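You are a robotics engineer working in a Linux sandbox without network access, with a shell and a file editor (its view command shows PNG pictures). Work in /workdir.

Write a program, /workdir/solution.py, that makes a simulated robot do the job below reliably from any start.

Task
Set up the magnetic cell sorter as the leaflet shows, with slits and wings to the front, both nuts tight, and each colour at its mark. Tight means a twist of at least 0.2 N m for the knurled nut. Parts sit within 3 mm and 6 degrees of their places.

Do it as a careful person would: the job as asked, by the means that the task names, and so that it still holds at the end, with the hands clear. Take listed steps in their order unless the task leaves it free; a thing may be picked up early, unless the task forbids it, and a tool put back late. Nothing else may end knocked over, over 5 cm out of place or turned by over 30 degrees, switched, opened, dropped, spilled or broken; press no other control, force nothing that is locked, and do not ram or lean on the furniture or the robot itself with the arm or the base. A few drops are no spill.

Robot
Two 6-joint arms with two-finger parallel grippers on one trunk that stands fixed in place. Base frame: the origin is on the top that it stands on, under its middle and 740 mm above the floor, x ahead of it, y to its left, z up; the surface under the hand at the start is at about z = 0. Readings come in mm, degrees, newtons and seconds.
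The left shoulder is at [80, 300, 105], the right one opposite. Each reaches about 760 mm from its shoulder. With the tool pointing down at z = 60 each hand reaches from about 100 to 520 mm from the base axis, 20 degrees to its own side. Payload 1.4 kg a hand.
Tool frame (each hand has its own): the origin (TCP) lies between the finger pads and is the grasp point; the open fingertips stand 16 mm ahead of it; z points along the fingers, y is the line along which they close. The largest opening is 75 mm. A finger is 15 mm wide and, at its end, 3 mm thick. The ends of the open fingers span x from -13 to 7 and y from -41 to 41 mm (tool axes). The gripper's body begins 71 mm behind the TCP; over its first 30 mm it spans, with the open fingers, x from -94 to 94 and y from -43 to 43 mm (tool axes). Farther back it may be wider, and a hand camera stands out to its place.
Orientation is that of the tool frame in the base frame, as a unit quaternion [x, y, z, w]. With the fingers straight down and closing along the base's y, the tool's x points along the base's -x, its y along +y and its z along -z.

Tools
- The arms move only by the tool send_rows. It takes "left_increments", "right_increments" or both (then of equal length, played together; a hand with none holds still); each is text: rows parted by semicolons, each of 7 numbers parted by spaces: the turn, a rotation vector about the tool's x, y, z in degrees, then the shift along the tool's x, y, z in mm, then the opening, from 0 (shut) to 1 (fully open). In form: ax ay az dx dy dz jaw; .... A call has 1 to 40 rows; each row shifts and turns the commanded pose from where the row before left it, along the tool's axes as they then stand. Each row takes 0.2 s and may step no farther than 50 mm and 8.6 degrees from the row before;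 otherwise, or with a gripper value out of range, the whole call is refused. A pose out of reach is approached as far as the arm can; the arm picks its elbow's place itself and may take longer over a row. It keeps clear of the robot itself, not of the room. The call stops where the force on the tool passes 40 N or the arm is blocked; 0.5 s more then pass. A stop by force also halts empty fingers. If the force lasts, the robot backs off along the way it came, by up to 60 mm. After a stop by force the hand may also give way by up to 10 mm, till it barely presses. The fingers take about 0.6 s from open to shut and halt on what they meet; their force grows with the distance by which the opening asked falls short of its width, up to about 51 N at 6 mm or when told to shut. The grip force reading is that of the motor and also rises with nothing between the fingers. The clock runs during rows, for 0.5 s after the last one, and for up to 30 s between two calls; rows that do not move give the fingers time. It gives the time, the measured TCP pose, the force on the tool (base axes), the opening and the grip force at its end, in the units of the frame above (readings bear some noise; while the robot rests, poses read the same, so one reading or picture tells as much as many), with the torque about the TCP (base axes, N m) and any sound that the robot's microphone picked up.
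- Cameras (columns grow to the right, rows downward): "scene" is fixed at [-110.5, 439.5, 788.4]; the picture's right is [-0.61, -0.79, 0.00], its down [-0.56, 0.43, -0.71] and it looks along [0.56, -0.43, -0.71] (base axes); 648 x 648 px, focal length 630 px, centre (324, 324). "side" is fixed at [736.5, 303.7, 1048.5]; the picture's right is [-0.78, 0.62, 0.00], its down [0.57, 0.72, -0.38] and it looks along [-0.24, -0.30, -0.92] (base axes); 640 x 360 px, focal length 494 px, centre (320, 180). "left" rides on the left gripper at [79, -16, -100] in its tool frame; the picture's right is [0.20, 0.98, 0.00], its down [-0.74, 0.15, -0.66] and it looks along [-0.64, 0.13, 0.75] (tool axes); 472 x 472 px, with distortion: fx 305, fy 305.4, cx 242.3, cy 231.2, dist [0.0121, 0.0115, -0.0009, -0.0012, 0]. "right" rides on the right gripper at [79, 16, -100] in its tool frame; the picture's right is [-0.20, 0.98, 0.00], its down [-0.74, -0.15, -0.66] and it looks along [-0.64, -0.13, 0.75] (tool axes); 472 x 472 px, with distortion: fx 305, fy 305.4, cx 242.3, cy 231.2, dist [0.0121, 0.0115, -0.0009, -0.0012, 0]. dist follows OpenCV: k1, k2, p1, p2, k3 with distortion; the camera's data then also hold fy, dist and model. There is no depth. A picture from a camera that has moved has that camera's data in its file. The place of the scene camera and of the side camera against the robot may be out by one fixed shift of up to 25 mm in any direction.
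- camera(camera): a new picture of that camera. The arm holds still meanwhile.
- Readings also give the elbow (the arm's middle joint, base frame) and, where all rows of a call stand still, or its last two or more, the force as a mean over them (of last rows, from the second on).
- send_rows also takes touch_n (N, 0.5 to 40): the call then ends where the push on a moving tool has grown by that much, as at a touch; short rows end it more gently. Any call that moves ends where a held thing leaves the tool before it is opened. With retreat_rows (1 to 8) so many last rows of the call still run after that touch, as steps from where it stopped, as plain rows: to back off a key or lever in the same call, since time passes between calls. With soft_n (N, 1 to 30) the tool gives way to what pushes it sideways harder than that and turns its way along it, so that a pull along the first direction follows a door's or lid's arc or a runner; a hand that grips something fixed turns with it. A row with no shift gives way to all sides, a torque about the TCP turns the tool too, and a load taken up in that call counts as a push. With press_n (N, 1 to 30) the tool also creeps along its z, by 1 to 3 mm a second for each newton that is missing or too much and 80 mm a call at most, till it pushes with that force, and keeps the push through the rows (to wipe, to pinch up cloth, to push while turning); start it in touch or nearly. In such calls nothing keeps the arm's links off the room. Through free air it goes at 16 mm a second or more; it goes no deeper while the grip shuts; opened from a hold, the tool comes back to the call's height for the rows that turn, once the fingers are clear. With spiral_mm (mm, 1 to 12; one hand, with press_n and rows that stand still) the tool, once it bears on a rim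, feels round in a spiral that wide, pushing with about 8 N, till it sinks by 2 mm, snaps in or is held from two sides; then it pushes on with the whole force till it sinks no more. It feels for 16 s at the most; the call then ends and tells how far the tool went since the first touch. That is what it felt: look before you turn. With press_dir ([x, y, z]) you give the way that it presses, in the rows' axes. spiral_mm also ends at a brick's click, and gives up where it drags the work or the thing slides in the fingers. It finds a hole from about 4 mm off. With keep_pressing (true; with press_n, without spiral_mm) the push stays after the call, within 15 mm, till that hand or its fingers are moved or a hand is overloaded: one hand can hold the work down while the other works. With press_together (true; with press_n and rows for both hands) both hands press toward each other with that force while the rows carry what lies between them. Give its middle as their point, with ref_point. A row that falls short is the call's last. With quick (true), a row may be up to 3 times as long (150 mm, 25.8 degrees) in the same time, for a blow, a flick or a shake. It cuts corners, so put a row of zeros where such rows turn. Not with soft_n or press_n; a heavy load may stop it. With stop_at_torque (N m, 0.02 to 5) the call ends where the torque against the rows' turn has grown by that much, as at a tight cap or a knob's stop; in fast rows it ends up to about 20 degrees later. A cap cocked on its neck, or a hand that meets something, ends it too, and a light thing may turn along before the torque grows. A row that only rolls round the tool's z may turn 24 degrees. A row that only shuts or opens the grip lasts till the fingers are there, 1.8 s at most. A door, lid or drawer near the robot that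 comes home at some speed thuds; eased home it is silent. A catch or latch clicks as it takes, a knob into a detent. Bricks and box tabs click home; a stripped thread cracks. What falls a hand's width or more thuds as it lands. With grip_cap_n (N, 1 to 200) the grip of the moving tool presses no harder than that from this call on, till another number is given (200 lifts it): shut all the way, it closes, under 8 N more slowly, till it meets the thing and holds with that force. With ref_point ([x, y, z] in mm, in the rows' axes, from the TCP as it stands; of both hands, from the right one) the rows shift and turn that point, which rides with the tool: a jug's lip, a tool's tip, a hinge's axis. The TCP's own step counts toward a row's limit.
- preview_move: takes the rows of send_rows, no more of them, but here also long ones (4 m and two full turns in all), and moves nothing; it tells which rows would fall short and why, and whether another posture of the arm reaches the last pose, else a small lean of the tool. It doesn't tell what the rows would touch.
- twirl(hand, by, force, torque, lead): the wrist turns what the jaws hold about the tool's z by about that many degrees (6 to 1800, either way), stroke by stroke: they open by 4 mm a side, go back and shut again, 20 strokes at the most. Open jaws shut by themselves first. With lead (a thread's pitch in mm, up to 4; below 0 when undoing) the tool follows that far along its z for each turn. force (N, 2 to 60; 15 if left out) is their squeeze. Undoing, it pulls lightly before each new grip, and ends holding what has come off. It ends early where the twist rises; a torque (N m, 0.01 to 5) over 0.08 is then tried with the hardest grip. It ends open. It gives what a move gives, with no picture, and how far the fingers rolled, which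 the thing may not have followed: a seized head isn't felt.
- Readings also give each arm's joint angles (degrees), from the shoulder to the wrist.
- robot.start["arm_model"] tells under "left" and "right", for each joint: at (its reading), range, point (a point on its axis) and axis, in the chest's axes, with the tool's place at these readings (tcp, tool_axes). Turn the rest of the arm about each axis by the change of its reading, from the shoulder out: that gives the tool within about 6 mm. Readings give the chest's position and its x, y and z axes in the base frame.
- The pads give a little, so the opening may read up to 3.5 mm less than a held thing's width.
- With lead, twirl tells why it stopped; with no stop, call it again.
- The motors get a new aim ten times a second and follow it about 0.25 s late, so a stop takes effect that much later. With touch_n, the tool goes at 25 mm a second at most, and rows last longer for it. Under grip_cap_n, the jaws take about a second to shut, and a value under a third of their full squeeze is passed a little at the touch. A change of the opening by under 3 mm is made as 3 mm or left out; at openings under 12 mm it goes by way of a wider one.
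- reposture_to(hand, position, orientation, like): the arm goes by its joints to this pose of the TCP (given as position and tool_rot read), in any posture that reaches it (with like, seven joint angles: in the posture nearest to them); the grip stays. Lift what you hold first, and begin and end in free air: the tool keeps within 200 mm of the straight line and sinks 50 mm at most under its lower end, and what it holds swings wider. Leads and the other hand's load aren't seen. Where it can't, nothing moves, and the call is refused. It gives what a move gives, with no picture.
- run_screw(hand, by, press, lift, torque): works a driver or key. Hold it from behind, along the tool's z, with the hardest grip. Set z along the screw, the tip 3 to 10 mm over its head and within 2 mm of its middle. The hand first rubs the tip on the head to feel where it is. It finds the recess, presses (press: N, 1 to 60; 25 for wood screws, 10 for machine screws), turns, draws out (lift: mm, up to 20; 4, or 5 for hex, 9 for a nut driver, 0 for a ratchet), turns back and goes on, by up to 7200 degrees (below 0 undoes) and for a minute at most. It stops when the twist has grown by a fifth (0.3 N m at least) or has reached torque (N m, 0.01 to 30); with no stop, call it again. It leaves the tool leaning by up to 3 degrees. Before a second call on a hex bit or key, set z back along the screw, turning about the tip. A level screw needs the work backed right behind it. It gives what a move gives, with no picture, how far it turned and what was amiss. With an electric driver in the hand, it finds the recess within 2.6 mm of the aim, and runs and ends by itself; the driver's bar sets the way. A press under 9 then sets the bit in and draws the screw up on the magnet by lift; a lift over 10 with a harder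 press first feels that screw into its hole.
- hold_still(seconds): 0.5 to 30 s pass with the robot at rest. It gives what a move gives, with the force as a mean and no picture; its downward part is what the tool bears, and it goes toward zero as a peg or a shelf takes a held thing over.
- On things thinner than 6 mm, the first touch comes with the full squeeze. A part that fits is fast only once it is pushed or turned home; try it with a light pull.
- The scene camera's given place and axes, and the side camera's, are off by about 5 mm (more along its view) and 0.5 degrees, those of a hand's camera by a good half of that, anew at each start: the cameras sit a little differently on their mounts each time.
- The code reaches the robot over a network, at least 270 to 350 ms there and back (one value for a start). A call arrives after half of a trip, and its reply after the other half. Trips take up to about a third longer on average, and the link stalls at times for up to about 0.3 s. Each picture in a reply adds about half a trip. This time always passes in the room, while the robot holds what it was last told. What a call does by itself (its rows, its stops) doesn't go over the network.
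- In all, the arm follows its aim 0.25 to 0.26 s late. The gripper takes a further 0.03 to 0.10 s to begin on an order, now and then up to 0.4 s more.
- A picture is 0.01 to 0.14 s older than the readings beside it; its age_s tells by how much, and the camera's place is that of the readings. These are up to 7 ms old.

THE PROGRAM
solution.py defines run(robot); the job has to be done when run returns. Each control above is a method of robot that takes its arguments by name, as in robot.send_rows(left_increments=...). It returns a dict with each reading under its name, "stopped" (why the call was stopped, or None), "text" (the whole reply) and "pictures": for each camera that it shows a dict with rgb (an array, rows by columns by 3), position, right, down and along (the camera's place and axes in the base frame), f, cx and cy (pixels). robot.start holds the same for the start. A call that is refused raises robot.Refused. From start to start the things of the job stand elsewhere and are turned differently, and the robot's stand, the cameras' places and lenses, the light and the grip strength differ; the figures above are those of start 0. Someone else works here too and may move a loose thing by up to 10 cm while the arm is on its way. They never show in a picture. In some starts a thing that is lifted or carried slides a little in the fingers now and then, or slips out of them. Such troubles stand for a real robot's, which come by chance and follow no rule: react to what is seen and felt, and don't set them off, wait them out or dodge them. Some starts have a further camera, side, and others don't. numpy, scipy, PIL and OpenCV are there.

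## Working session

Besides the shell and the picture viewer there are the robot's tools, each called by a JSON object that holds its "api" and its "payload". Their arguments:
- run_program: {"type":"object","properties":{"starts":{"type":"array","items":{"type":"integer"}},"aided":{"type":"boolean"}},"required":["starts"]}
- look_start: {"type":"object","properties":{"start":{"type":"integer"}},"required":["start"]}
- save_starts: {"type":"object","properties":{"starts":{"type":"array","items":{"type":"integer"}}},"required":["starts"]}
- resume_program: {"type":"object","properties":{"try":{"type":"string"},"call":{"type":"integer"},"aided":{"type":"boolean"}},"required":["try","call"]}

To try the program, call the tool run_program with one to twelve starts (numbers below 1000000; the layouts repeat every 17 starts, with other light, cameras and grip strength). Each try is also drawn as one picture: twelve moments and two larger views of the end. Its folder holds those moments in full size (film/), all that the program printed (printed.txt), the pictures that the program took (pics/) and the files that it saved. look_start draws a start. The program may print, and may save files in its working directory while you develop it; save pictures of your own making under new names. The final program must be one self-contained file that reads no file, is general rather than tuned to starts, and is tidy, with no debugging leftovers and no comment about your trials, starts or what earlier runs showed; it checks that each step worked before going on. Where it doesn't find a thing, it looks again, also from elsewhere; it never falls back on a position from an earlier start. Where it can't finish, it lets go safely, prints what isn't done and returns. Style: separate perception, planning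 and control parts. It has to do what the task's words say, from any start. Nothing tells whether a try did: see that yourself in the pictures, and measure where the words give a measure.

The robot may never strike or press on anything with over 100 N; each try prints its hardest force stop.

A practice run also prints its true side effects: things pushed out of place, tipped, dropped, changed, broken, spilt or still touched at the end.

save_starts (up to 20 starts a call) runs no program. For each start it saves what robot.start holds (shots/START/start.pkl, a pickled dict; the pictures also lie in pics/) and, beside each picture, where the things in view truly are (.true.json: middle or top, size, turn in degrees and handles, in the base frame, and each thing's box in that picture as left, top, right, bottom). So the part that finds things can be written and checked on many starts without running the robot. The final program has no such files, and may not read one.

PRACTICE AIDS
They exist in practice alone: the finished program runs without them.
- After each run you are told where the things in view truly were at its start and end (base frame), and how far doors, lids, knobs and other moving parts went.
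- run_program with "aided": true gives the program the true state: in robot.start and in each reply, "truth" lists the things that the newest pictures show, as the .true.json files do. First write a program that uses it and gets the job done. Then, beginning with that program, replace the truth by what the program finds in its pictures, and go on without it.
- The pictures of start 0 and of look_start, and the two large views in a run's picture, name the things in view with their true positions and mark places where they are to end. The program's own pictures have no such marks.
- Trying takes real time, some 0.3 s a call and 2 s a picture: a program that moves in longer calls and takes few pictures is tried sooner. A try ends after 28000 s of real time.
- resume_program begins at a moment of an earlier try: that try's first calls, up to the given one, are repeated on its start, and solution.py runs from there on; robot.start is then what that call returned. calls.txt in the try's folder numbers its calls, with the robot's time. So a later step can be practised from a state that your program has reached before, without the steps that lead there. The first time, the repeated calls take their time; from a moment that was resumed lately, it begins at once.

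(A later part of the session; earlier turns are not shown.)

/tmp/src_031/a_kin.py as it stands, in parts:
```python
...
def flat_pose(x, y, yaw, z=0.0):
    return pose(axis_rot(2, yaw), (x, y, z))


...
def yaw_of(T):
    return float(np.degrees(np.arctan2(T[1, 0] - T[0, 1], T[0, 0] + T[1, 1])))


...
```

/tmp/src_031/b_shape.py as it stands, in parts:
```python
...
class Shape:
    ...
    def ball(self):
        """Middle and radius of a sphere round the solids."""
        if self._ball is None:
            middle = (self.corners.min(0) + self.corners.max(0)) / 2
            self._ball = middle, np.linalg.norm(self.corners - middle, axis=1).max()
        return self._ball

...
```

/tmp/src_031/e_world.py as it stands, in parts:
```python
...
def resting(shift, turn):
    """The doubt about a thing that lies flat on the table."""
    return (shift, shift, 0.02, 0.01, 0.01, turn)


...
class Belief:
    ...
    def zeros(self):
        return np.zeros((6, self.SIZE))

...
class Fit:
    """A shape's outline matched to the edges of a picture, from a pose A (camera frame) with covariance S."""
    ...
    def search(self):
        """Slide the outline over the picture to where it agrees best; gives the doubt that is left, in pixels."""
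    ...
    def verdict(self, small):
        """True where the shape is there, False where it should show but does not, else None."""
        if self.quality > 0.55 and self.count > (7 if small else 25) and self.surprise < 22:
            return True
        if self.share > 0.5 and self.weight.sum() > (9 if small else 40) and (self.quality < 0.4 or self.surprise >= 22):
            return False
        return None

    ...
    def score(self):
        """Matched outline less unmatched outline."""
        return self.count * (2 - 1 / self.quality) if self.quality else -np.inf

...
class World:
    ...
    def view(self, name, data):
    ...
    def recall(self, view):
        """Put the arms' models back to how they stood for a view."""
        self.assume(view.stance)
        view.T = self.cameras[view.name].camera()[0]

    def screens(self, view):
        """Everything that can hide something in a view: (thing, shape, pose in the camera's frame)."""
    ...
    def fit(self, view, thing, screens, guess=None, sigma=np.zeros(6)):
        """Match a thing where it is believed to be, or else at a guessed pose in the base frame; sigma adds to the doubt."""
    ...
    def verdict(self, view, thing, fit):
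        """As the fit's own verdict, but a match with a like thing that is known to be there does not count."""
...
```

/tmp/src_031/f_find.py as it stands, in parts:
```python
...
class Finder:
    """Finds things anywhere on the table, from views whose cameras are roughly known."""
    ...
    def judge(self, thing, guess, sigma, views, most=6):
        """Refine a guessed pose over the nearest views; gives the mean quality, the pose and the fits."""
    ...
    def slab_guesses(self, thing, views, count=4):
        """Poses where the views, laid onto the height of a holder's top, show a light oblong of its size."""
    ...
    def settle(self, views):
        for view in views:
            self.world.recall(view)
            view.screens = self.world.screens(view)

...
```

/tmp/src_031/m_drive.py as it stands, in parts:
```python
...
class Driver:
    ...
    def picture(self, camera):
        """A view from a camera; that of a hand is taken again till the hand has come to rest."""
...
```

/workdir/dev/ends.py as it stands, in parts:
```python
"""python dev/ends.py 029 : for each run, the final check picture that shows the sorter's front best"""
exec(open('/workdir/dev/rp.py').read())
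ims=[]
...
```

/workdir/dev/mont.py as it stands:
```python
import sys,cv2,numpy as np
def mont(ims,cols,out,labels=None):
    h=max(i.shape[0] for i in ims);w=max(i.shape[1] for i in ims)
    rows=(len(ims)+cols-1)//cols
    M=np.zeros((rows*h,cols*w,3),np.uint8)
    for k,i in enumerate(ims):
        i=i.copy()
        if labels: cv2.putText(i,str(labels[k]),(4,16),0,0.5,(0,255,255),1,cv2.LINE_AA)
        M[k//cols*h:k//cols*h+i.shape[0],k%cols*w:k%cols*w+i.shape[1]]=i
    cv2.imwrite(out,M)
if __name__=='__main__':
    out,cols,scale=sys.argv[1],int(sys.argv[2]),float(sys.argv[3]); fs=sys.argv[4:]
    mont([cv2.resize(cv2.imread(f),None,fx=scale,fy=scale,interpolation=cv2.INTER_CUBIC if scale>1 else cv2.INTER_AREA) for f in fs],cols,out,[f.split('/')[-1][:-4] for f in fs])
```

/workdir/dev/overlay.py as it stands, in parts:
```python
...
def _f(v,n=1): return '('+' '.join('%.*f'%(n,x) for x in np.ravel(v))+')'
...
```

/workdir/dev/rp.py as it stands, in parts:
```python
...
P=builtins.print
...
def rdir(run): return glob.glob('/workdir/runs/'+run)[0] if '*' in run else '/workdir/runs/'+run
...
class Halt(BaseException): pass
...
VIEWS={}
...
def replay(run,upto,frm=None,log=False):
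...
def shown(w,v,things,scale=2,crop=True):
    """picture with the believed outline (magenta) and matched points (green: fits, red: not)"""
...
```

```bash
cd /workdir; grep -v "look\|  shut\|unsettled" runs/031_start81/log.txt | cut -c1-190 | head -70
```

```text
[37 73s] survey: unknown ['tube holder', 'green tube', 'orange tube', 'blue tube', 'yellow tube'] stand  rack  bar  lying []
[124 310s]  locate tube holder False
[124 310s] >> The tube holder does not show.
[162 405s]  locate green tube True (195 -489 4) yaw 0 up 1.00 
[266 625s]  locate column False (222 -507 5) yaw 112 up 1.00 
[266 625s] >> The column does not show.
[371 850s]  locate column False (196 -450 5) yaw 112 up 1.00 
[371 850s] >> The column does not show.
[371 850s] >> Drawing the green tube nearer.
[371 850s]  rake right green tube tip tilt 56 (195 -489) 0 -> (158 -474) 0
[381 870s]   scraped (177 -482) 0  F (2 0 0)
[390 883s]  locate green tube True (174 -481 4) yaw -0 up 1.00 
[403 916s]  locate column holder True (174 -429 -0) yaw 112 up 1.00 
[409 923s]  locate orange tube True (121 -422 6) yaw -123 up 0.01 
[416 938s]  locate blue tube True (193 -524 4) yaw 0 up 1.00 
[422 948s]  locate yellow tube True (375 -209 4) yaw 0 up 1.00 
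[527 1164s]  locate column False (194 -485 5) yaw 111 up 1.00 
[527 1164s] >> The column does not show.
[629 1392s]  locate column False (144 -354 5) yaw 111 up 1.00 
[629 1392s] >> The column does not show.
[629 1392s] >> Setting the nut aside.
[629 1392s]  grasp right nut (293 -53 8) tilt 20 grip (-2 -2 19) q (47 11 118 33 89 2)
[636 1413s]  lay nut (230 10) yaw 15
[651 1436s]  locate orange tube True (487 -35 4) yaw -0 up 1.00 
[721 1598s]  locate yellow tube True (160 -442 4) yaw 0 up 1.00 
[748 1662s]  locate column True (286 -478 5) yaw 84 up 1.00 
[754 1674s]  locate column True (291 -435 5) yaw 83 up 1.00 
[797 1763s]  locate column True (296 -392 5) yaw 83 up 1.00 
[797 1763s] >> Moving the stand.
[797 1763s]  tow left (-98+10.4j) (353 -174) -7 -> (418 -125) -55
[797 1763s]  grasp left stand (353 -174 77) tilt 50 grip (-98 10 72) q (70 20 105 8 103 13)
[806 1789s]   drag miss (-6.7 -2.5 -0.1 0.9 -2.6 3.7) F (-2 5 4)
[816 1807s]  locate stand True (429 -119 0) yaw -51 up 1.00 
[844 1866s]  locate orange tube True (143 -401 4) yaw -0 up 1.00 
[844 1866s] >> Moving the stand.
[844 1866s]  tow right (98+10.4j) (428 -119) -51 -> (309 -96) -115
[844 1866s]  grasp right stand (428 -119 77) tilt 50 grip (98 10 72) q (7 15 111 12 62 -26)
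[853 1893s]   drag miss (3.6 6.3 -0.7 3.3 0.9 6.2) F (-4 -17 -0)
[862 1906s]  locate stand True (307 -106 0) yaw -116 up 1.00 
[862 1906s] >> Taking the rack.
[862 1906s]  grasp right rack (96 -142 18) tilt 0 grip (53 -0 29) q (80 -21 143 59 88 102)
[879 1940s]   lower True (-0.1 0.1 2.9 -0.1 -0.1 0.1) F (-3 -2 3) q (38 11 111 58 91 -29)
[883 1944s] >> Taking the green tube.
[883 1944s]  grasp right green tube (173 -481 41) tilt 30 grip (-1 2 62) q (-52 -30 142 42 102 19)
[903 1980s]   lower False (-0.8 -1.2 28.6 0.0 -0.1 0.1) F (3 1 3) q (41 5 105 41 86 -9)
[914 1994s]   lower False (-0.3 -1.7 26.7 -0.8 -0.2 -0.0) F (-1 -2 8) q (42 4 106 40 87 -8)
[923 2006s]   lower False (-0.2 -1.0 20.0 -0.5 -0.3 -0.2) F (1 0 3) q (42 4 107 39 87 -8)
[933 2021s]   lower True (-0.0 -0.7 0.9 -0.0 -0.0 0.1) F (0 0 1) q (42 6 110 35 87 -8)
[937 2026s] >> Taking the orange tube.
[937 2026s]  grasp right orange tube (143 -401 42) tilt 8 grip (-1 0 63) q (-43 -30 138 67 86 -43)
[951 2056s]   lower True (0.3 0.5 -0.5 0.3 0.0 -0.0) F (-1 -1 2) q (37 15 96 64 98 60)
[955 2060s] >> Taking the blue tube.
[955 2060s]  grasp right blue tube (190 -525 42) tilt 30 grip (-2 2 62) q (-62 -19 135 36 83 -16)
[976 2095s]   lower True (-0.4 -1.2 -0.1 -0.4 -0.1 -0.0) F (2 0 2) q (35 -11 126 35 84 -15)
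[980 2100s] >> Taking the yellow tube.
[980 2100s]  grasp right yellow tube (159 -442 41) tilt 8 grip (-0 1 63) q (-57 -19 132 61 96 32)
[994 2131s]   lower True (-1.1 -0.3 -0.7 -0.3 0.2 -0.0) F (1 2 3) q (35 1 112 59 87 -31)
[998 2136s] >> Taking the bar.
[998 2136s]  grasp right bar (157 87 15) tilt 20 grip (-38 -0 21) q (73 31 89 46 102 42)
[1027 2177s]   lower True (2.1 0.2 0.6 0.1 -0.2 0.0) F (4 3 -0) q (39 8 92 59 81 -26)
[1031 2181s] >> Taking the nut.
[1031 2181s]  grasp right nut (232 10 8) tilt 30 grip (-4 -4 19) q (61 6 126 19 89 2)
[1056 2219s] >> Tightening the nut.
[1091 2299s]   wrench False 0.10
[1106 2329s]   wrench False 0.06
[1190 2512s]   wrench False 0.05
[1207 2542s]   wrench True 0.72
[1211 2548s] >> Taking the nut.
[1211 2548s]  grasp right nut (354 66 8) tilt 20 grip (-2 -3 19) q (51 38 78 45 86 -8)
[1230 2582s] >> Tightening the nut.
```

View /workdir/runs/031_start81/film.png

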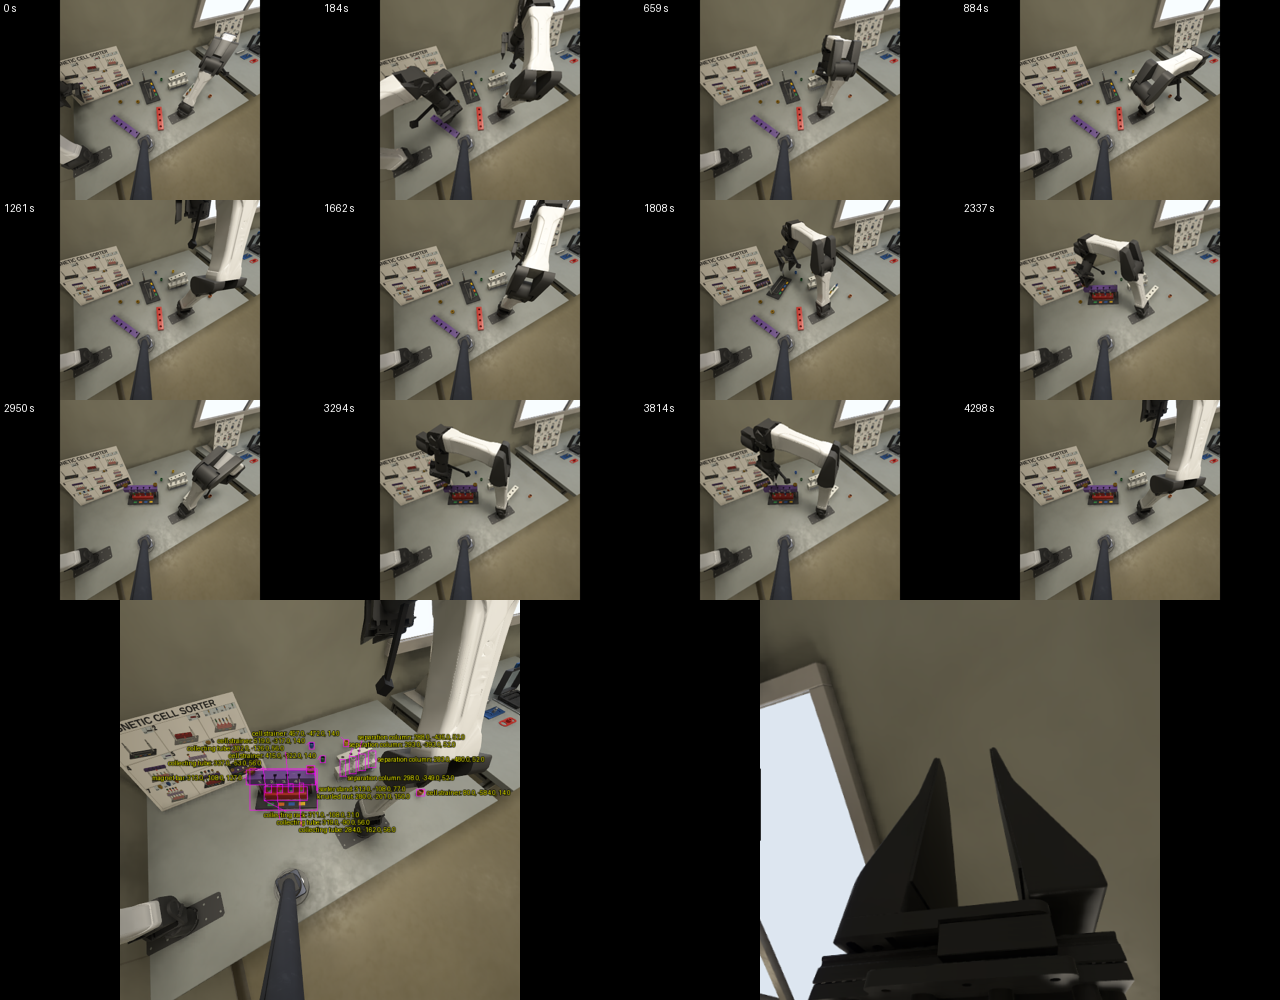

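```bash
cd /workdir && cat src/f_find.py; grep -n "def holder_shape" -A32 src/c_parts.py
```

```text
# ------------------------------------------------ perception: finding things

class Finder:
    """Finds things anywhere on the table, from views whose cameras are roughly known."""

    REGION = np.array([[-120.0, -760.0], [1000.0, 560.0]])
    MIDDLE = {"tube": 55.5, "strainer": 18.0, "nut": 10.0}
    TUMBLED = {"tube": (), "strainer": (63.0, 180.0), "nut": (50.0, 180.0)}     # tilts at which they rest, other than lying flat
    PRINTS = {"red": ((135, 209), (0, 116), (-134, 27), (1, 218), (-133, 118), (134, 115), (0, 34)),
              "purple": ((135, 48), (-133, 151), (1, 61))}

    def __init__(self, world):
        self.world = world

    @staticmethod
    def on_level(view, uv, z):
        """Where the rays of pixels meet a level plane; far away for those that do not."""
        d = view.picture.rays(uv) @ view.T[:3, :3].T
        return view.T[:3, 3] + d * (z - view.T[2, 3]) / np.minimum(d[..., 2:], -1e-3)

    def patches(self, view, colour, z, least, most):
        """Middles of the patches of a colour that would measure least to most mm across at a height."""
        found = []
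        for blob in view.picture.blobs(colour, 0.25, 5):
            uv = (blob.min(0) + blob.max(0)) / 2
            p = self.on_level(view, uv, z)
            size = np.ptp(blob, axis=0).max() * apply(inv(view.T), p)[2] / view.picture.f[0]
            if least < size < most and self.inside(p):
                found.append(p)
        return found

    def inside(self, p):
        return bool((p[:2] > self.REGION[0]).all() and (p[:2] < self.REGION[1]).all())

    # -- large things, each from one view

    def beam_guesses(self, view, thing):
        colour, (length, _, top) = BEAMS[thing.kind], np.ptp(thing.shape.corners, axis=0) + (2, 0, 0)
        for blob in view.picture.blobs(colour, 0.25, 80):
            points = self.on_level(view, blob[::len(blob) // 1500 + 1], 0.7 * top)[:, :2]
            (x, y), (a, b), yaw = cv2.minAreaRect(points.astype(np.float32))
            a, b, yaw = (a, b, yaw) if a > b else (b, a, yaw + 90)
            if 0.5 * length < a < 1.2 * length + 50 and 22 < b < 110 and self.inside(np.array([x, y])):
                for along in (0,) if a > length - 8 else (-(length - a) / 2, (length - a) / 2):
                    for turn in (0, 180) if thing.kind == "bar" else (0,):
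                        yield flat_pose(x, y, yaw) @ flat_pose(along, 0, turn), thing.shape

    def stand_guesses(self, view):
        """The four marks lie in a row; they also tell the order of the colours."""
        marks = [(c, p) for c in COLOURS for p in self.patches(view, c, BASE_TOP, 9, 36)]
        for first, a in marks:
            for last, b in marks:
                if first != last and abs(np.linalg.norm(b - a) - 3 * PITCH) < 18:
                    between = [[c for c, p in marks if np.linalg.norm(p - a - (b - a) * k / 3) < 8] for k in (1, 2)]
                    if all(between) and len({first, last, between[0][0], between[1][0]}) == 4:
                        row = flat_pose(*(a + b)[:2] / 2, np.degrees(np.arctan2(*(b - a)[1::-1])))
                        yield row @ pose(p=(0, 40.8, 0)), stand_shape((first, between[0][0], between[1][0], last))

    def large(self, view, thing, screens):
        """The best match for the stand, the rack or the bar anywhere in a view, or None."""
        best, own = None, thing.shape
        for guess, thing.shape in list(self.stand_guesses(view) if thing.kind == "stand" else self.beam_guesses(view, thing)):
            fit = self.world.fit(view, thing, screens, guess, resting(5, 3))
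            if fit.quality > 0.62 and fit.count > 30 and (best is None or fit.score() > best.score()):
                best = best if thing.kind in BEAMS and fit.ends_elsewhere(BEAMS[thing.kind]) else fit
        thing.shape = own
        return best

    # -- other things, from several views

    def judge(self, thing, guess, sigma, views, most=6):
        """Refine a guessed pose over the nearest views; gives the mean quality, the pose and the fits."""
        turn = adjoint(pose(guess[:3, :3].T))
        S, fits = turn @ np.diag(np.square(sigma, dtype=float)) @ turn.T, []
        middle = apply(guess, thing.shape.ball()[0])
        for view in sorted(views, key=lambda v: np.linalg.norm(v.T[:3, 3] - middle) / v.picture.f[0]):
            A = inv(view.T) @ guess
            if len(fits) < most and view.picture.sees(apply(A, thing.shape.ball()[0]), -40):
                fit = Fit(view.picture, thing.shape, A, S + np.diag([0.5] * 3 + [0] * 3),
                          self.world.shown(view, thing, view.screens))
                if fit.share > 0.45:
                    fits.append(fit)
                    if fit.quality > 0.5:
                        guess = view.T @ fit.A
                        S = S @ np.linalg.inv(np.eye(6) + 0.3 * fit.likelihood()[0] @ S)
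        return (sum(f.quality for f in fits) / (len(fits) + 0.3)), guess, fits

    def spots(self, views, colour, z, size):
        """Places at a height where the views agree on a small patch of a colour, best first."""
        seen = [[p for p in self.patches(v, colour, z, 0.35 * size, 1.7 * size)
                 if self.world.clear(v.picture, v.screens, apply(inv(v.T), p[None]))[0]] for v in views]
        ranked = []
        for p in [p for some in seen for p in some]:
            near = [min(some, key=lambda s: np.linalg.norm(s - p)) if some else None for some in seen]
            agree = [q is not None and np.linalg.norm(q - p) < 9 for q in near]
            against = sum(self.world.clear(v.picture, v.screens, apply(inv(v.T), p[None]))[0]
                          for v, yes in zip(views, agree) if not yes)
            ranked.append((sum(agree) - 0.5 * against, np.mean([q for q, yes in zip(near, agree) if yes], 0)))
        best = []
        for score, p in sorted(ranked, key=lambda r: -r[0]):
            if score > 0 and all(np.linalg.norm(p - q) > 14 for q in best):
                best.append(p)
        return best

    def postures(self, thing, views, tumbled):
        """(quality, pose) for the places where a small coloured thing may stand or lie, best first."""
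        colour, middle, foot = thing.colour or "brass", self.MIDDLE[thing.kind], HOLDER_FLOOR.get(thing.kind, 0.0)
        found = []
        for p in self.spots(views, colour, foot + middle, 27)[:5]:
            quality, T, _ = self.judge(thing, pose(p=(p[0], p[1], foot)), resting(3, 0.1), views)
            found.append((quality, levelled(T, foot)))
        for tilt in (90.0, *(self.TUMBLED[thing.kind] if tumbled else ())):
            rest = thing.shape.tipped(tilt)
            x, _, z = apply(rest, (0, 0, middle))
            for p in self.spots(views, colour, z, 27)[:5]:
                tries = [flat_pose(p[0], p[1], yaw) @ shifted(rest, (-x, 0, 0)) for yaw in range(0, 360 if tilt < 180 else 1, 30)]
                T = max((self.judge(thing, T, (3, 3, 0.2, 0.3, 0.3, 12), views, 2)[:2] for T in tries), key=lambda r: r[0])[1]
                quality, T, _ = self.judge(thing, T, (2, 2, 0.3, 1, 1, 6), views)
                found.append((quality - (0.03 if tilt == 90 and thing.kind != "nut" else 0.08 if tumbled else 0.15), T))
        return sorted(found, key=lambda r: -r[0])

    def slab_guesses(self, thing, views, count=4):
        """Poses where the views, laid onto the height of a holder's top, show a light oblong of its size."""
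        cell, (lo, hi) = 4.0, (thing.shape.corners.min(0), thing.shape.corners.max(0))
        grid = np.stack(np.meshgrid(*[np.arange(a, b, cell) for a, b in self.REGION.T], [hi[2]], indexing="ij"), -1)[:, :, 0]
        total, shown = np.zeros((2,) + grid.shape[:2], np.float32), np.full(grid.shape[:2], 1.0, np.float32)
        for view in views:
            X = apply(inv(view.T), grid)
            ok = self.world.clear(view.picture, view.screens, X[::3, ::3].reshape(-1, 3)).reshape(X[::3, ::3].shape[:2])
            ok = cv2.erode(np.kron(ok, np.ones((3, 3), np.uint8))[:len(X), :X.shape[1]], np.ones((5, 5)))
            light = cv2.GaussianBlur(view.picture.sample(view.picture.project(X).clip(-9, 9999)).min(-1), (0, 0), 0.7)
            slope = np.array(np.gradient(light))
            total += ok * slope / (np.hypot(*slope) + 8.0)
            shown += ok
        slope, rim = total / shown, thing.shape.points[thing.shape.points[:, 11] > 0]
        found, half = [], int(hi[0] / cell) + 4
        for yaw in range(0, 180, 3):
            R = axis_rot(2, yaw)
            at = ((rim[:, :3] - (lo + hi) / 2) @ R.T / cell).round().astype(int) + half
            kernels = np.zeros((2, 2 * half + 1, 2 * half + 1), np.float32)
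            for k in (0, 1):
                np.add.at(kernels[k], (at[:, 0], at[:, 1]), -(rim[:, 6:9] @ R.T)[:, k])
            score = sum(cv2.filter2D(slope[k], -1, kernels[k]) for k in (0, 1))
            for _ in range(3):
                i, j = np.unravel_index(score.argmax(), score.shape)
                found.append((score[i, j], flat_pose(*grid[i, j, :2], yaw)))
                score[max(i - 8, 0):i + 9, max(j - 8, 0):j + 9] = 0
        best = []
        for _, T in sorted(found, key=lambda r: -r[0]):
            if len(best) < count and all(np.linalg.norm(T[:3, 3] - B[:3, 3]) > 25 for B in best):
                best.append(T)
        return [T @ pose(p=-(lo + hi) / 2 * (1, 1, 0)) for T in best]

    def leaflet_guesses(self, views, count=4):
        """Poses that lay the leaflet's red and purple drawings onto patches of these colours."""
        marks = {colour: np.array([on_leaflet(*at) for at in places]) for colour, places in self.PRINTS.items()}
        turns, guesses = axis_rot(2, np.arange(0, 360, 6)), []
        for colour, points in marks.items():
            for point in points[:3]:
                for p in self.spots(views, colour, point[2], 40)[:4]:
                    guesses.append(pose(turns, (p - turns @ point) * (1, 1, 0)))
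        if not guesses:
            return []
        guesses, score = np.concatenate(guesses), 0
        for view in views:
            A = inv(view.T) @ guesses
            facing = inv(A)[:, 1, 3] < 0.58 * inv(A)[:, 2, 3] - 50
            for colour, points in marks.items():
                apart = cv2.distanceTransform((~view.picture.mask(colour, 0.2)).astype(np.uint8), cv2.DIST_L2, 3)
                X = carry(A, points)
                miss = view.picture.sample(view.picture.project(X).clip(-9, 9999), apart) * X[..., 2] / view.picture.f[0]
                score = score + (view.picture.sees(X) * facing[:, None] * (np.exp(-(miss / 12) ** 2) - 0.3)).sum(1)
        return guesses[np.argsort(-score)[:count]]

    # -- the whole table

    def settle(self, views):
        for view in views:
            self.world.recall(view)
            view.screens = self.world.screens(view)

    def track_large(self, view):
        """Find or follow the stand, the bar and the rack, and with them correct the view's camera."""
        world, seen = self.world, False
        for thing in (world.stand, world.bar, world.rack):
            if world.observe(view, [thing]).get(thing):
                seen = True
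                continue
            fit = self.large(view, thing, world.screens(view))
            if fit is None:
                continue
            if not thing.known:
                T = view.T @ fit.A
                thing.shape = fit.shape
                thing.put(None, levelled(T), resting(60, 20))
            if world.plausible(view, thing, fit):
                world.accept(view, thing, fit)
                seen = True
        return seen

    def find_small(self, things, views, tumbled=False):
        """Give each of these tubes, strainers and nuts the best place that nothing else has taken, by choice near its last one."""
        offers, last = [], [thing.middle() for thing in things if thing.known]
        for thing in things:
            thing.local = None
        self.settle(views)
        for key in {(t.kind, t.colour) for t in things}:
            alike = [t for t in things if (t.kind, t.colour) == key]
            offers += [(quality + 0.15 * any(np.linalg.norm(T[:3, 3] - p) < 70.0 for p in last), T, alike)
                       for quality, T in self.postures(alike[0], views, tumbled) if quality > 0.5]
        for _, T, alike in sorted(offers, key=lambda offer: -offer[0]):
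            thing = next((t for t in alike if not t.known), None)
            if thing is not None:
                middle = apply(T, (0, 0, self.MIDDLE[thing.kind]))
                points = np.array([middle, (*middle[:2], 5.0)])
                if all(t.shape.distance(apply(inv(t.pose()), points)).min() > 3 for t in self.world.known()
                       if t.small or thing.kind != "tube" or T[2, 2] < ERECT):
                    thing.put(None, T, resting(2, 0.1) if abs(T[2, 2]) > ERECT else (2, 2, 0.5, 2, 2, 5))

    def find_fixture(self, thing, guesses, views, sigma, least=0.6):
        rough = [self.judge(thing, T, sigma, views, 3)[:2] for T in guesses]
        fine = [self.judge(thing, T, resting(2, 1), views, 8) for _, T in sorted(rough, key=lambda r: -r[0])[:4]]
        quality, T, _ = max(fine, key=lambda r: r[0], default=(0, None, None))
        if quality > least:
            thing.put(None, levelled(T), resting(2, 1))
            self.settle(views)

    def find_columns(self, views):
        """The columns stand off the middle of their holder, which tells its front."""
        world, holder, columns = self.world, self.world.column_holder, self.world.columns
        self.find_fixture(holder, self.slab_guesses(holder, views), views, resting(3, 2))
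        if holder.known:
            ways, merit = (np.eye(4), flat_pose(0, 2 * holder.shape.ball()[0][1], 180)), np.zeros(2)
            for view in views:
                world.recall(view)
                block = world.fit(view, holder, view.screens, sigma=resting(2, 1))
                for k, i in product((0, 1), range(4 if block.verdict(False) else 0)):
                    fit = Fit(view.picture, columns[i].shape, block.A @ ways[k] @ holder_slot("column", i),
                              0.12 * np.eye(6), world.shown(view, columns[i], view.screens))
                    merit[k] += fit.quality * (fit.share > 0.25)
            holder.put(None, holder.local @ ways[merit.argmax()], resting(2, 1))
            for i, column in enumerate(columns):
                column.put(holder, holder_slot("column", i), (0.3, 0.3, 0.1, 0.4, 0.4, 0.3))

    def find_tubes(self, views):
        """Find the holder, by its tubes if they show well, and tell which colour stands in which hole."""
        holder, tubes = self.world.tube_holder, self.world.tubes
        at = np.array([p[:2] for t in tubes for p in self.spots(views, t.colour, HOLDER_FLOOR["tube"] + self.MIDDLE["tube"], 27)[:1]])
        guesses = self.slab_guesses(holder, views)
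        if len(at) == 4:
            along = np.linalg.svd(at - at.mean(0))[2][0]
            guesses.append(flat_pose(*at.mean(0), np.degrees(np.arctan2(along[1], along[0]))))
        best = (2.0, None, None)
        for guess in guesses:
            quality, T, _ = self.judge(holder, guess, resting(3, 2), views, 8)
            if quality > 0.3:
                merit = np.array([[self.colour_share(t, T @ holder_slot("tube", i), views) for i in range(4)] for t in tubes])
                rows, holes = linear_sum_assignment(-merit)
                best = max(best, (quality + merit[rows, holes].sum(), T, holes), key=lambda r: r[0])
        if best[1] is not None:
            holder.put(None, levelled(best[1]), resting(2, 1))
            for tube, hole in zip(tubes, best[2]):
                tube.put(holder, holder_slot("tube", hole), (0.3, 0.3, 0.1, 0.7, 0.7, 0.1))

    def colour_share(self, thing, T, views):
        """In what share of the views that show it the middle of a thing has its colour."""
        hits = []
        for view in views:
            X = apply(inv(view.T) @ T, [(0, 0, self.MIDDLE[thing.kind])])
            if self.world.clear(view.picture, view.screens, X, thing)[0]:
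                x, y = view.picture.project(X)[0].round().astype(int)
                hits.append(view.picture.mask(thing.colour, 0.2)[y - 2:y + 3, x - 2:x + 3].any())
        return sum(hits) / (len(hits) + 0.3)

    def find_rest(self, views):
        world = self.world
        self.settle(views)
        if not world.leaflet.known:
            self.find_fixture(world.leaflet, self.leaflet_guesses(views), views, resting(7, 4), 0.45)
        if not world.column_holder.known:
            self.find_columns(views)
        if not world.tube_holder.known:
            self.find_tubes(views)
        if not world.spare_holder.known:
            self.settle(views)
            self.find_fixture(world.spare_holder, self.slab_guesses(world.spare_holder, views), views, resting(3, 2))
        self.find_small([t for t in world.tubes + world.strainers + world.nuts if not t.known], views)

    def build(self, views):
        """Work out the cameras' errors and the places of all things from the views of a survey."""
        world = self.world
        for view in views:
            world.recall(view)
            world.sight_fingers(view)
        waiting = sorted(views, key=lambda v: v.name in HANDS)
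        for _ in range(2):
            waiting = [view for view in waiting if not self.track_large(view)]
        self.find_rest(views)
        for camera in world.cameras.values():
            camera.forget()
        for thing in world.known():
            if thing.parent is None and thing.local[2, 2] > ERECT:
                thing.put(None, thing.local, resting(8, 3))
        for view in views:
            world.recall(view)
            world.sight_fingers(view)
        for things in ([world.stand, world.bar, world.rack, world.column_holder, world.tube_holder, world.spare_holder],
                       world.tubes + world.strainers + world.nuts):
            for view in views:
                world.observe(view, things)
        self.chart(views)

    def chart(self, views):
        """The table reaches at least round the things, and between their extremes as far as it looks bare."""
        world = self.world
        self.settle(views)
        for thing in world.known():
            corners = apply(thing.pose(), thing.shape.corners)
            world.claim(corners, 5.0 if thing is world.leaflet else 90.0)
            world.table = np.vstack([world.table, corners])
        lo, hi = world.table.min(0), world.table.max(0)
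        grid = np.stack(np.meshgrid(np.arange(lo[0], hi[0], 20.0), np.arange(lo[1], hi[1], 20.0), [0.0]), -1).reshape(-1, 3)
        points, votes = grid[:, None] + 25.0 * axis_rot(2, [0, 90, 180, 270])[:, :, 0], 0
        for view in views:
            X = apply(inv(view.T), points)
            rgb = view.picture.sample(view.picture.project(X).clip(-9, 9999)) / Picture.GREY
            bare = (np.abs(rgb.mean(-1) - 1.0) < 0.3) & (np.ptp(rgb, axis=-1) < 0.1)
            votes = votes + world.clear(view.picture, view.screens, X.reshape(-1, 3)).reshape(bare.shape) * np.where(bare, 1, -1)
        world.table = np.vstack([world.table, grid[(votes > 0).all(1)]])
        world.table = world.table[ConvexHull(world.table[:, :2]).vertices]
        world.claim(world.table, 5.0)

    # -- things that have moved

    def votes(self, thing, views):
        """In how many more of the views a thing shows at its believed place than is missed there."""
        verdicts = []
        for view in views:
            self.world.recall(view)
            verdicts.append(self.world.verdict(view, thing, self.world.fit(view, thing, self.world.screens(view))))
        return verdicts.count(True) - verdicts.count(False)

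    def recognise(self, thing, views, guesses):
        """Whether a thing shows where it is believed to be or, if it is lost, at one of these (support, pose) pairs."""
        if thing.known:
            return self.votes(thing, views) > 0
        for support, local in guesses:
            thing.put(support, local, SEATED if support else resting(2.0, 2.0))
            if self.votes(thing, views) > 0:
                return True
        thing.parent = thing.local = None
        return False

    def find_large(self, thing, views):
        found = []
        for view in views:
            self.world.recall(view)
            fit = self.large(view, thing, view.screens)
            found += [(fit.score(), view.T @ fit.A, fit.shape)] if fit else []
        if found:
            _, T, thing.shape = max(found, key=lambda r: r[0])
            thing.put(None, levelled(T), resting(4, 2))

    def find_holder(self, holder, views):
        """Find a holder that has been pushed; it is taken to have turned by less than a right angle."""
        before, middle = holder.local, holder.shape.ball()[0]
        guesses = [T for T in self.slab_guesses(holder, views, 8) if np.linalg.norm(T[:3, 3] - before[:3, 3]) < 130.0]
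        guesses = [T if T[:3, 0] @ before[:3, 0] > 0 else T @ flat_pose(0, 2 * middle[1], 180) for T in guesses]
        self.find_fixture(holder, guesses, views, resting(3, 2))

    def seek(self, thing, views):
        """Search the views for a thing; gives whether it was found. If not, the belief stays as it was."""
        world, parent, local = self.world, thing.parent, thing.local
        before = thing.pose() if thing.known else None
        self.settle(views)
        if thing.kind in ("stand", "rack", "bar"):
            self.find_large(thing, views)
        elif before is None and thing.kind not in ("strainer", "nut"):
            self.find_rest(views)
        elif thing.kind in self.MIDDLE:
            self.find_small([thing], views, tumbled=True)
        elif thing.kind.endswith("holder"):
            self.find_holder(thing, views)
        if thing.known and thing.local is not local:
            for view in views:
                world.observe(view, [thing])
            if self.votes(thing, views) > 0:
                if parent is not None and np.abs(thing.pose()[:3, 2:] - before[:3, 2:]).max() < 3.0:
                    thing.put(parent, local, SEATED)
                thing.seated, thing.misses = thing.seated and thing.parent is not None, 0
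                return True
        if local is None:
            thing.local = None
        else:
            thing.put(parent, local, SEATED if parent else resting(1.0, 0.5))
        return False
98:def holder_shape(y0, y1, top, holes=False):
99-    s = Shape()
100-    s.box((-87.8, y0, 0), (87.8, y1, top))
101-    s.patch((-87.8, y0), (87.8, y1), top, "light")
102-    for i in range(4 if holes else 0):
103-        s.ring(slot_x(i, HOLDER_PITCH), 0, top, 6.5, "dark", 2.0)
104-    return s
105-
106-
107-def on_leaflet(x, up):
108-    """A place on the leaflet's face, from its distances along and up that face."""
109-    return np.array([x, 0.5 * up, 2.5 + 0.866 * up])
110-
111-
112-def leaflet_shape():
113-    s = Shape()
114-    s.STEP = 7.0
115-    s.hull([(x, y, z) for x in (-209, 209) for y, z in ((0, 0), (0, 2.4), (150.5, 263), (191, 0))])
116-    face, up, along = np.array([0, -0.866, 0.5]), np.array([0, 0.5, 0.866]), np.array([1.0, 0, 0])
117-    for (x0, u0), (x1, u1), tone, weight in (((-209, 0), (209, 301), "light", 0.7), ((72, 15), (193, 77), "dark", 2.0)):
118-        for a, b, out in (((x0, u0), (x1, u0), -up), ((x0, u1), (x1, u1), up),
119-                          ((x0, u0), (x0, u1), -along), ((x1, u0), (x1, u1), along)):
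120-            s.line(on_leaflet(*a), on_leaflet(*b), out, tone, front=face, weight=weight)
121-    return s
122-
123-
124-# ------------------------------------------------------- the robot's shape
125-
126-@lru_cache(maxsize=None)
127-def gripper_shape(width):
128-    """The gripper's solids and its fingers' outline, in the tool frame."""
129-    s = Shape()
130-    s.STEP = 1.5
```

```bash
cd /workdir && cat > /tmp/hq.py <<'EOF'
exec(open('/workdir/dev/rp.py').read())
import io,contextlib
_fr=Finder.find_rest
def fr(s,views):
    w=s.world;s.settle(views)
    h=w.column_holder
    for T in s.slab_guesses(h,views):
        q0,T,_=s.judge(h,T,resting(3,2),views,3);q,T,F=s.judge(h,T,resting(2,1),views,8)
        P('col',_f(T[:2,3],0),'%.0f'%yaw_of(T),'q %.2f %.2f'%(q0,q),['%s %.2f'%(f.picture.name[0],f.quality) for f in F])
    h=w.tube_holder
    for T in s.slab_guesses(h,views):
        q,T,F=s.judge(h,T,resting(3,2),views,8)
        P('tub',_f(T[:2,3],0),'%.0f'%yaw_of(T),'q %.2f'%q,['%s %.2f'%(f.picture.name[0],f.quality) for f in F])
    global VV;VV=views
    raise Halt()
Finder.find_rest=fr
replay('031_start81',40,0)
ims=[cv2.resize(v.picture.rgb.clip(0,255).astype(np.uint8)[...,::-1],(380,380)) for v in VV if v.name!='left']
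P([v.name for v in VV])
while len(ims)%4: ims.append(ims[0]*0)
cv2.imwrite('/tmp/p.png',np.vstack([np.hstack(ims[i:i+4]) for i in range(0,len(ims),4)]))
EOF
OMP_NUM_THREADS=1 python /tmp/hq.py; grep -n "SWEEP" -A6 src/k_vantage.py | head -20
```

```text
col (296 -417) 84 q 0.66 0.72 ['r 0.66', 'l 0.86', 's 0.65', 's 0.65', 's 0.93', 's 0.75']
col (192 -461) 112 q 0.80 0.80 ['s 0.92', 's 0.92']
col (291 -459) 84 q 0.42 0.50 ['r 0.35', 'l 0.57', 's 0.48', 's 0.47', 's 0.68', 's 0.61']
col (298 -387) 84 q 0.58 0.65 ['r 0.61', 'l 0.65', 's 0.68', 's 0.73', 's 0.73', 's 0.67']
tub (375 -467) 90 q 0.89 ['r 0.91', 'r 0.89', 'l 0.78', 's 1.00', 's 1.00', 'l 0.78', 's 0.99', 's 1.00']
tub (187 -470) 112 q 0.91 ['l 1.00', 's 1.00', 's 1.00']
tub (374 -440) 90 q 0.71 ['r 0.80', 'r 0.66', 'l 0.74', 's 0.74', 's 0.74', 'l 0.75', 's 0.76', 's 0.75']
tub (373 -498) 90 q 0.68 ['r 0.73', 'r 0.71', 's 0.74', 's 0.74', 'l 0.66', 'l 0.65', 's 0.71', 's 0.74']
['scene', 'right', 'left', 'side', 'scene', 'side', 'left', 'left', 'left', 'left', 'left', 'left', 'right', 'right', 'right', 'right', 'right', 'right', 'right', 'right']
7:SWEEP = np.array([(-70, -5, 77, 83, 51, 87), (-40, -5, 77, 83, 51, 87), (0, -20, 90, 85, 55, 87), (20, 20, 50, 85, 51, 87),
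8-                  (45, -5, 77, 83, 51, 87), (30, -15, 80, 85, 90, 0), (45, -5, 77, 83, 129, -87),
9-                  (80, -15, 90, 85, 129, -87)], float)
10-OUTLOOKS = np.array(list(product(range(-75, 76, 15), range(-30, 61, 10), range(-90, 91, 30))), float)
11-
12-
13-def apart(world, hand, postures, others):
```

View /tmp/p.png

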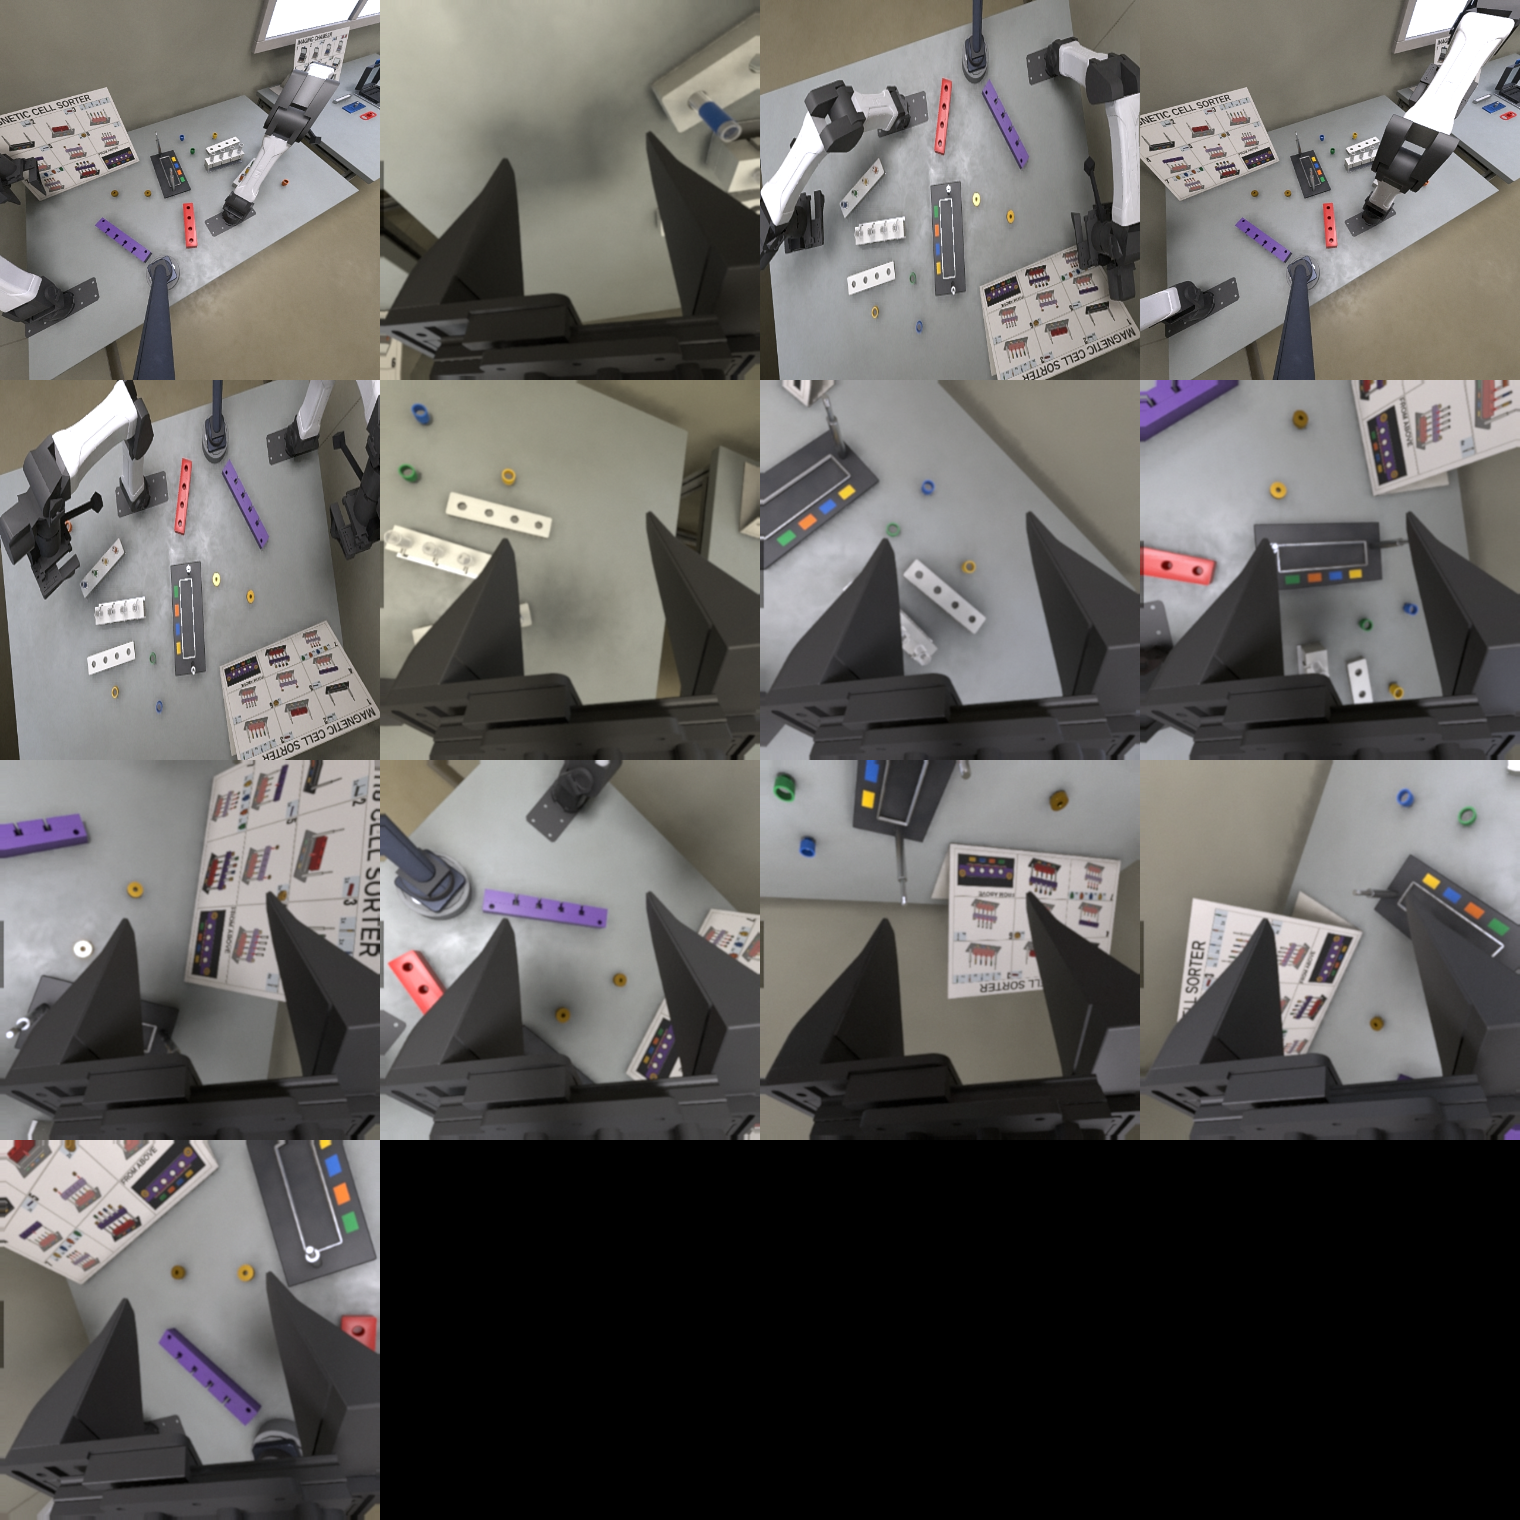

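```bash
cd /workdir && cat > /tmp/hq2.py <<'EOF'
exec(open('/workdir/dev/rp.py').read())
import io,contextlib,re
runs=sorted(os.path.basename(p) for p in glob.glob('/workdir/runs/029_*')+glob.glob('/workdir/runs/031_*'))[int(sys.argv[1])::2]
def merit(w,view):
    holder=w.column_holder;w.recall(view);sc=w.screens(view)
    cols=[c for c in w.columns if c.parent is holder];sc=[s for s in sc if s[0] not in cols]
    ways,m=(np.eye(4), flat_pose(0, 2 * holder.shape.ball()[0][1], 180)), np.zeros((2,2))
    block = w.fit(view, holder, sc, sigma=resting(2, 1))
    for k,c in product((0,1),cols if block.verdict(False) else ()):
        slot=c.local.copy();slot[0,3]*=1-2*k
        f=Fit(view.picture,c.shape,block.A@ways[k]@slot,0.12*np.eye(6),w.shown(view,c,sc))
        m[0,k]+=f.quality*(f.share>.25);m[1,k]+=f.count
    return '%.1f/%.1f(%.0f/%.0f)'%tuple(m.ravel())
for run in runs:
    lines=open(rdir(run)+'/log.txt').read().split('\n');out=[]
    for i,l in enumerate(lines):
        if re.search(r'grasp \w+ (column)',l) and len(out)<3:
            looks=[x for x in lines[i+1:i+5] if 'look' in x]
            if len(looks)<2: continue
            N,N2=(int(x[1:].split()[0]) for x in looks[:2])
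            with contextlib.redirect_stdout(io.StringIO()): J=replay(run,N)
            if N not in VIEWS: continue
            s=merit(J.world,VIEWS[N])
            with contextlib.redirect_stdout(io.StringIO()): J=replay(run,N2)
            w=J.world;t=[x for x in w.columns if x.held]
            if N2 in VIEWS and t:
                t=t[0];v=VIEWS[N2];w.recall(v);sc=w.screens(v);a=w.fit(v,t,sc);t.local=t.local@flat_pose(0,0,180);b=w.fit(v,t,sc)
                s+=' h%.0f/%.0f'%(a.score(),b.score())
            out.append(s)
    P(run,' | '.join(out),flush=True)
EOF
(OMP_NUM_THREADS=1 python /tmp/hq2.py 0 > /tmp/sw_a.txt 2>&1 &) ; OMP_NUM_THREADS=1 python /tmp/hq2.py 1 > /tmp/sw_b.txt 2>&1; sleep 10; cat /tmp/sw_a.txt /tmp/sw_b.txt | sort
```

```text
029_start51 2.4/1.2(139/61) h48/16 | 1.9/0.9(114/48) h49/20 | 1.3/0.6(83/32) h36/13
029_start52 1.7/0.4(112/28) h21/14 | 2.6/0.8(132/42) h30/11 | 0.8/0.1(57/6) h19/15
029_start54 1.5/0.4(95/27) h23/12 | 1.9/2.1(119/135) h40/11 | 0.8/0.7(48/47) h27/12
029_start56 0.9/0.3(62/21) h29/31 | 1.9/0.4(126/21) h17/0 | 0.7/0.2(51/19) h33/38
029_start59 1.6/0.6(105/40) h31/18 | 0.0/0.0(0/0) h25/22 | 2.0/1.1(104/57) h14/9
029_start61 1.0/0.3(73/22) h30/28 | 1.9/0.7(126/39) h27/1 | 1.1/0.3(74/16) h19/16
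029_start62 1.7/1.3(103/73) h22/7 | 1.3/0.2(79/13) h32/35 | 1.3/0.4(67/22) h29/24
029_start63 2.3/1.2(150/69) h37/9 | 1.1/0.4(77/23) h26/31 | 1.4/0.1(85/7) h38/15
029_start64 0.0/0.0(0/0) h37/24 | 0.9/0.1(61/11) h42/22 | 1.2/0.3(77/19) h24/22
029_start67 2.4/1.2(161/71) h34/11 | 1.2/0.5(80/35) h43/29 | 1.5/0.4(81/24) h42/25
029_start68 1.0/0.3(78/18) h38/26 | 1.9/0.9(110/48) h34/19 | 1.4/0.5(87/25) h29/21
029_start78 2.5/1.3(175/82) h37/27 | 1.5/0.5(88/26) h44/42 | 1.1/0.8(67/43) h32/20
031_start80 2.1/1.5(141/88) h23/4 | 1.0/0.5(51/23) h28/19 | 1.0/0.6(71/36) h42/22
031_start81 1.5/0.7(83/37) h23/3 | 1.8/0.6(109/39) h27/28 | 1.9/0.3(103/18) h21/18
031_start82 1.8/0.6(119/35) h19/17 | 1.3/1.0(62/39) h19/22 | 1.4/0.5(78/29) h35/31
031_start83 1.5/0.3(88/19) h36/29 | 1.5/0.6(83/38) h43/29 | 0.5/0.2(39/11) h28/27
031_start84 2.4/1.2(151/68) h34/12 | 1.0/0.5(71/33) h35/24 | 1.0/0.4(69/24) h35/27
031_start85 2.7/0.9(148/45) h35/-1 | 1.9/0.9(113/50) h44/21 | 1.2/0.4(66/21) h31/14
031_start86 1.4/0.5(90/29) h30/14 | 0.6/0.1(45/7) h23/17 | 1.2/0.2(74/14) h27/21
031_start87 1.9/0.6(126/41) h24/14 | 0.5/0.1(42/7) h32/29 | 1.5/0.3(88/20) h43/20
031_start88 2.0/0.6(128/35) h41/30 | 0.7/0.1(51/7) h42/26 | 1.5/0.3(88/15) h46/21
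031_start89 1.3/0.4(77/22) h34/20 | 0.3/0.0(16/2) h40/18 | 1.2/0.2(71/12) h39/20
031_start90 1.2/0.4(78/31) h16/26 | 1.3/0.4(89/27) h13/8 | 1.3/0.3(89/19) h42/6
031_start91 1.8/0.4(114/26) h35/18 | 1.4/0.9(59/33) h28/28 | 1.0/0.3(62/21) h31/22
```

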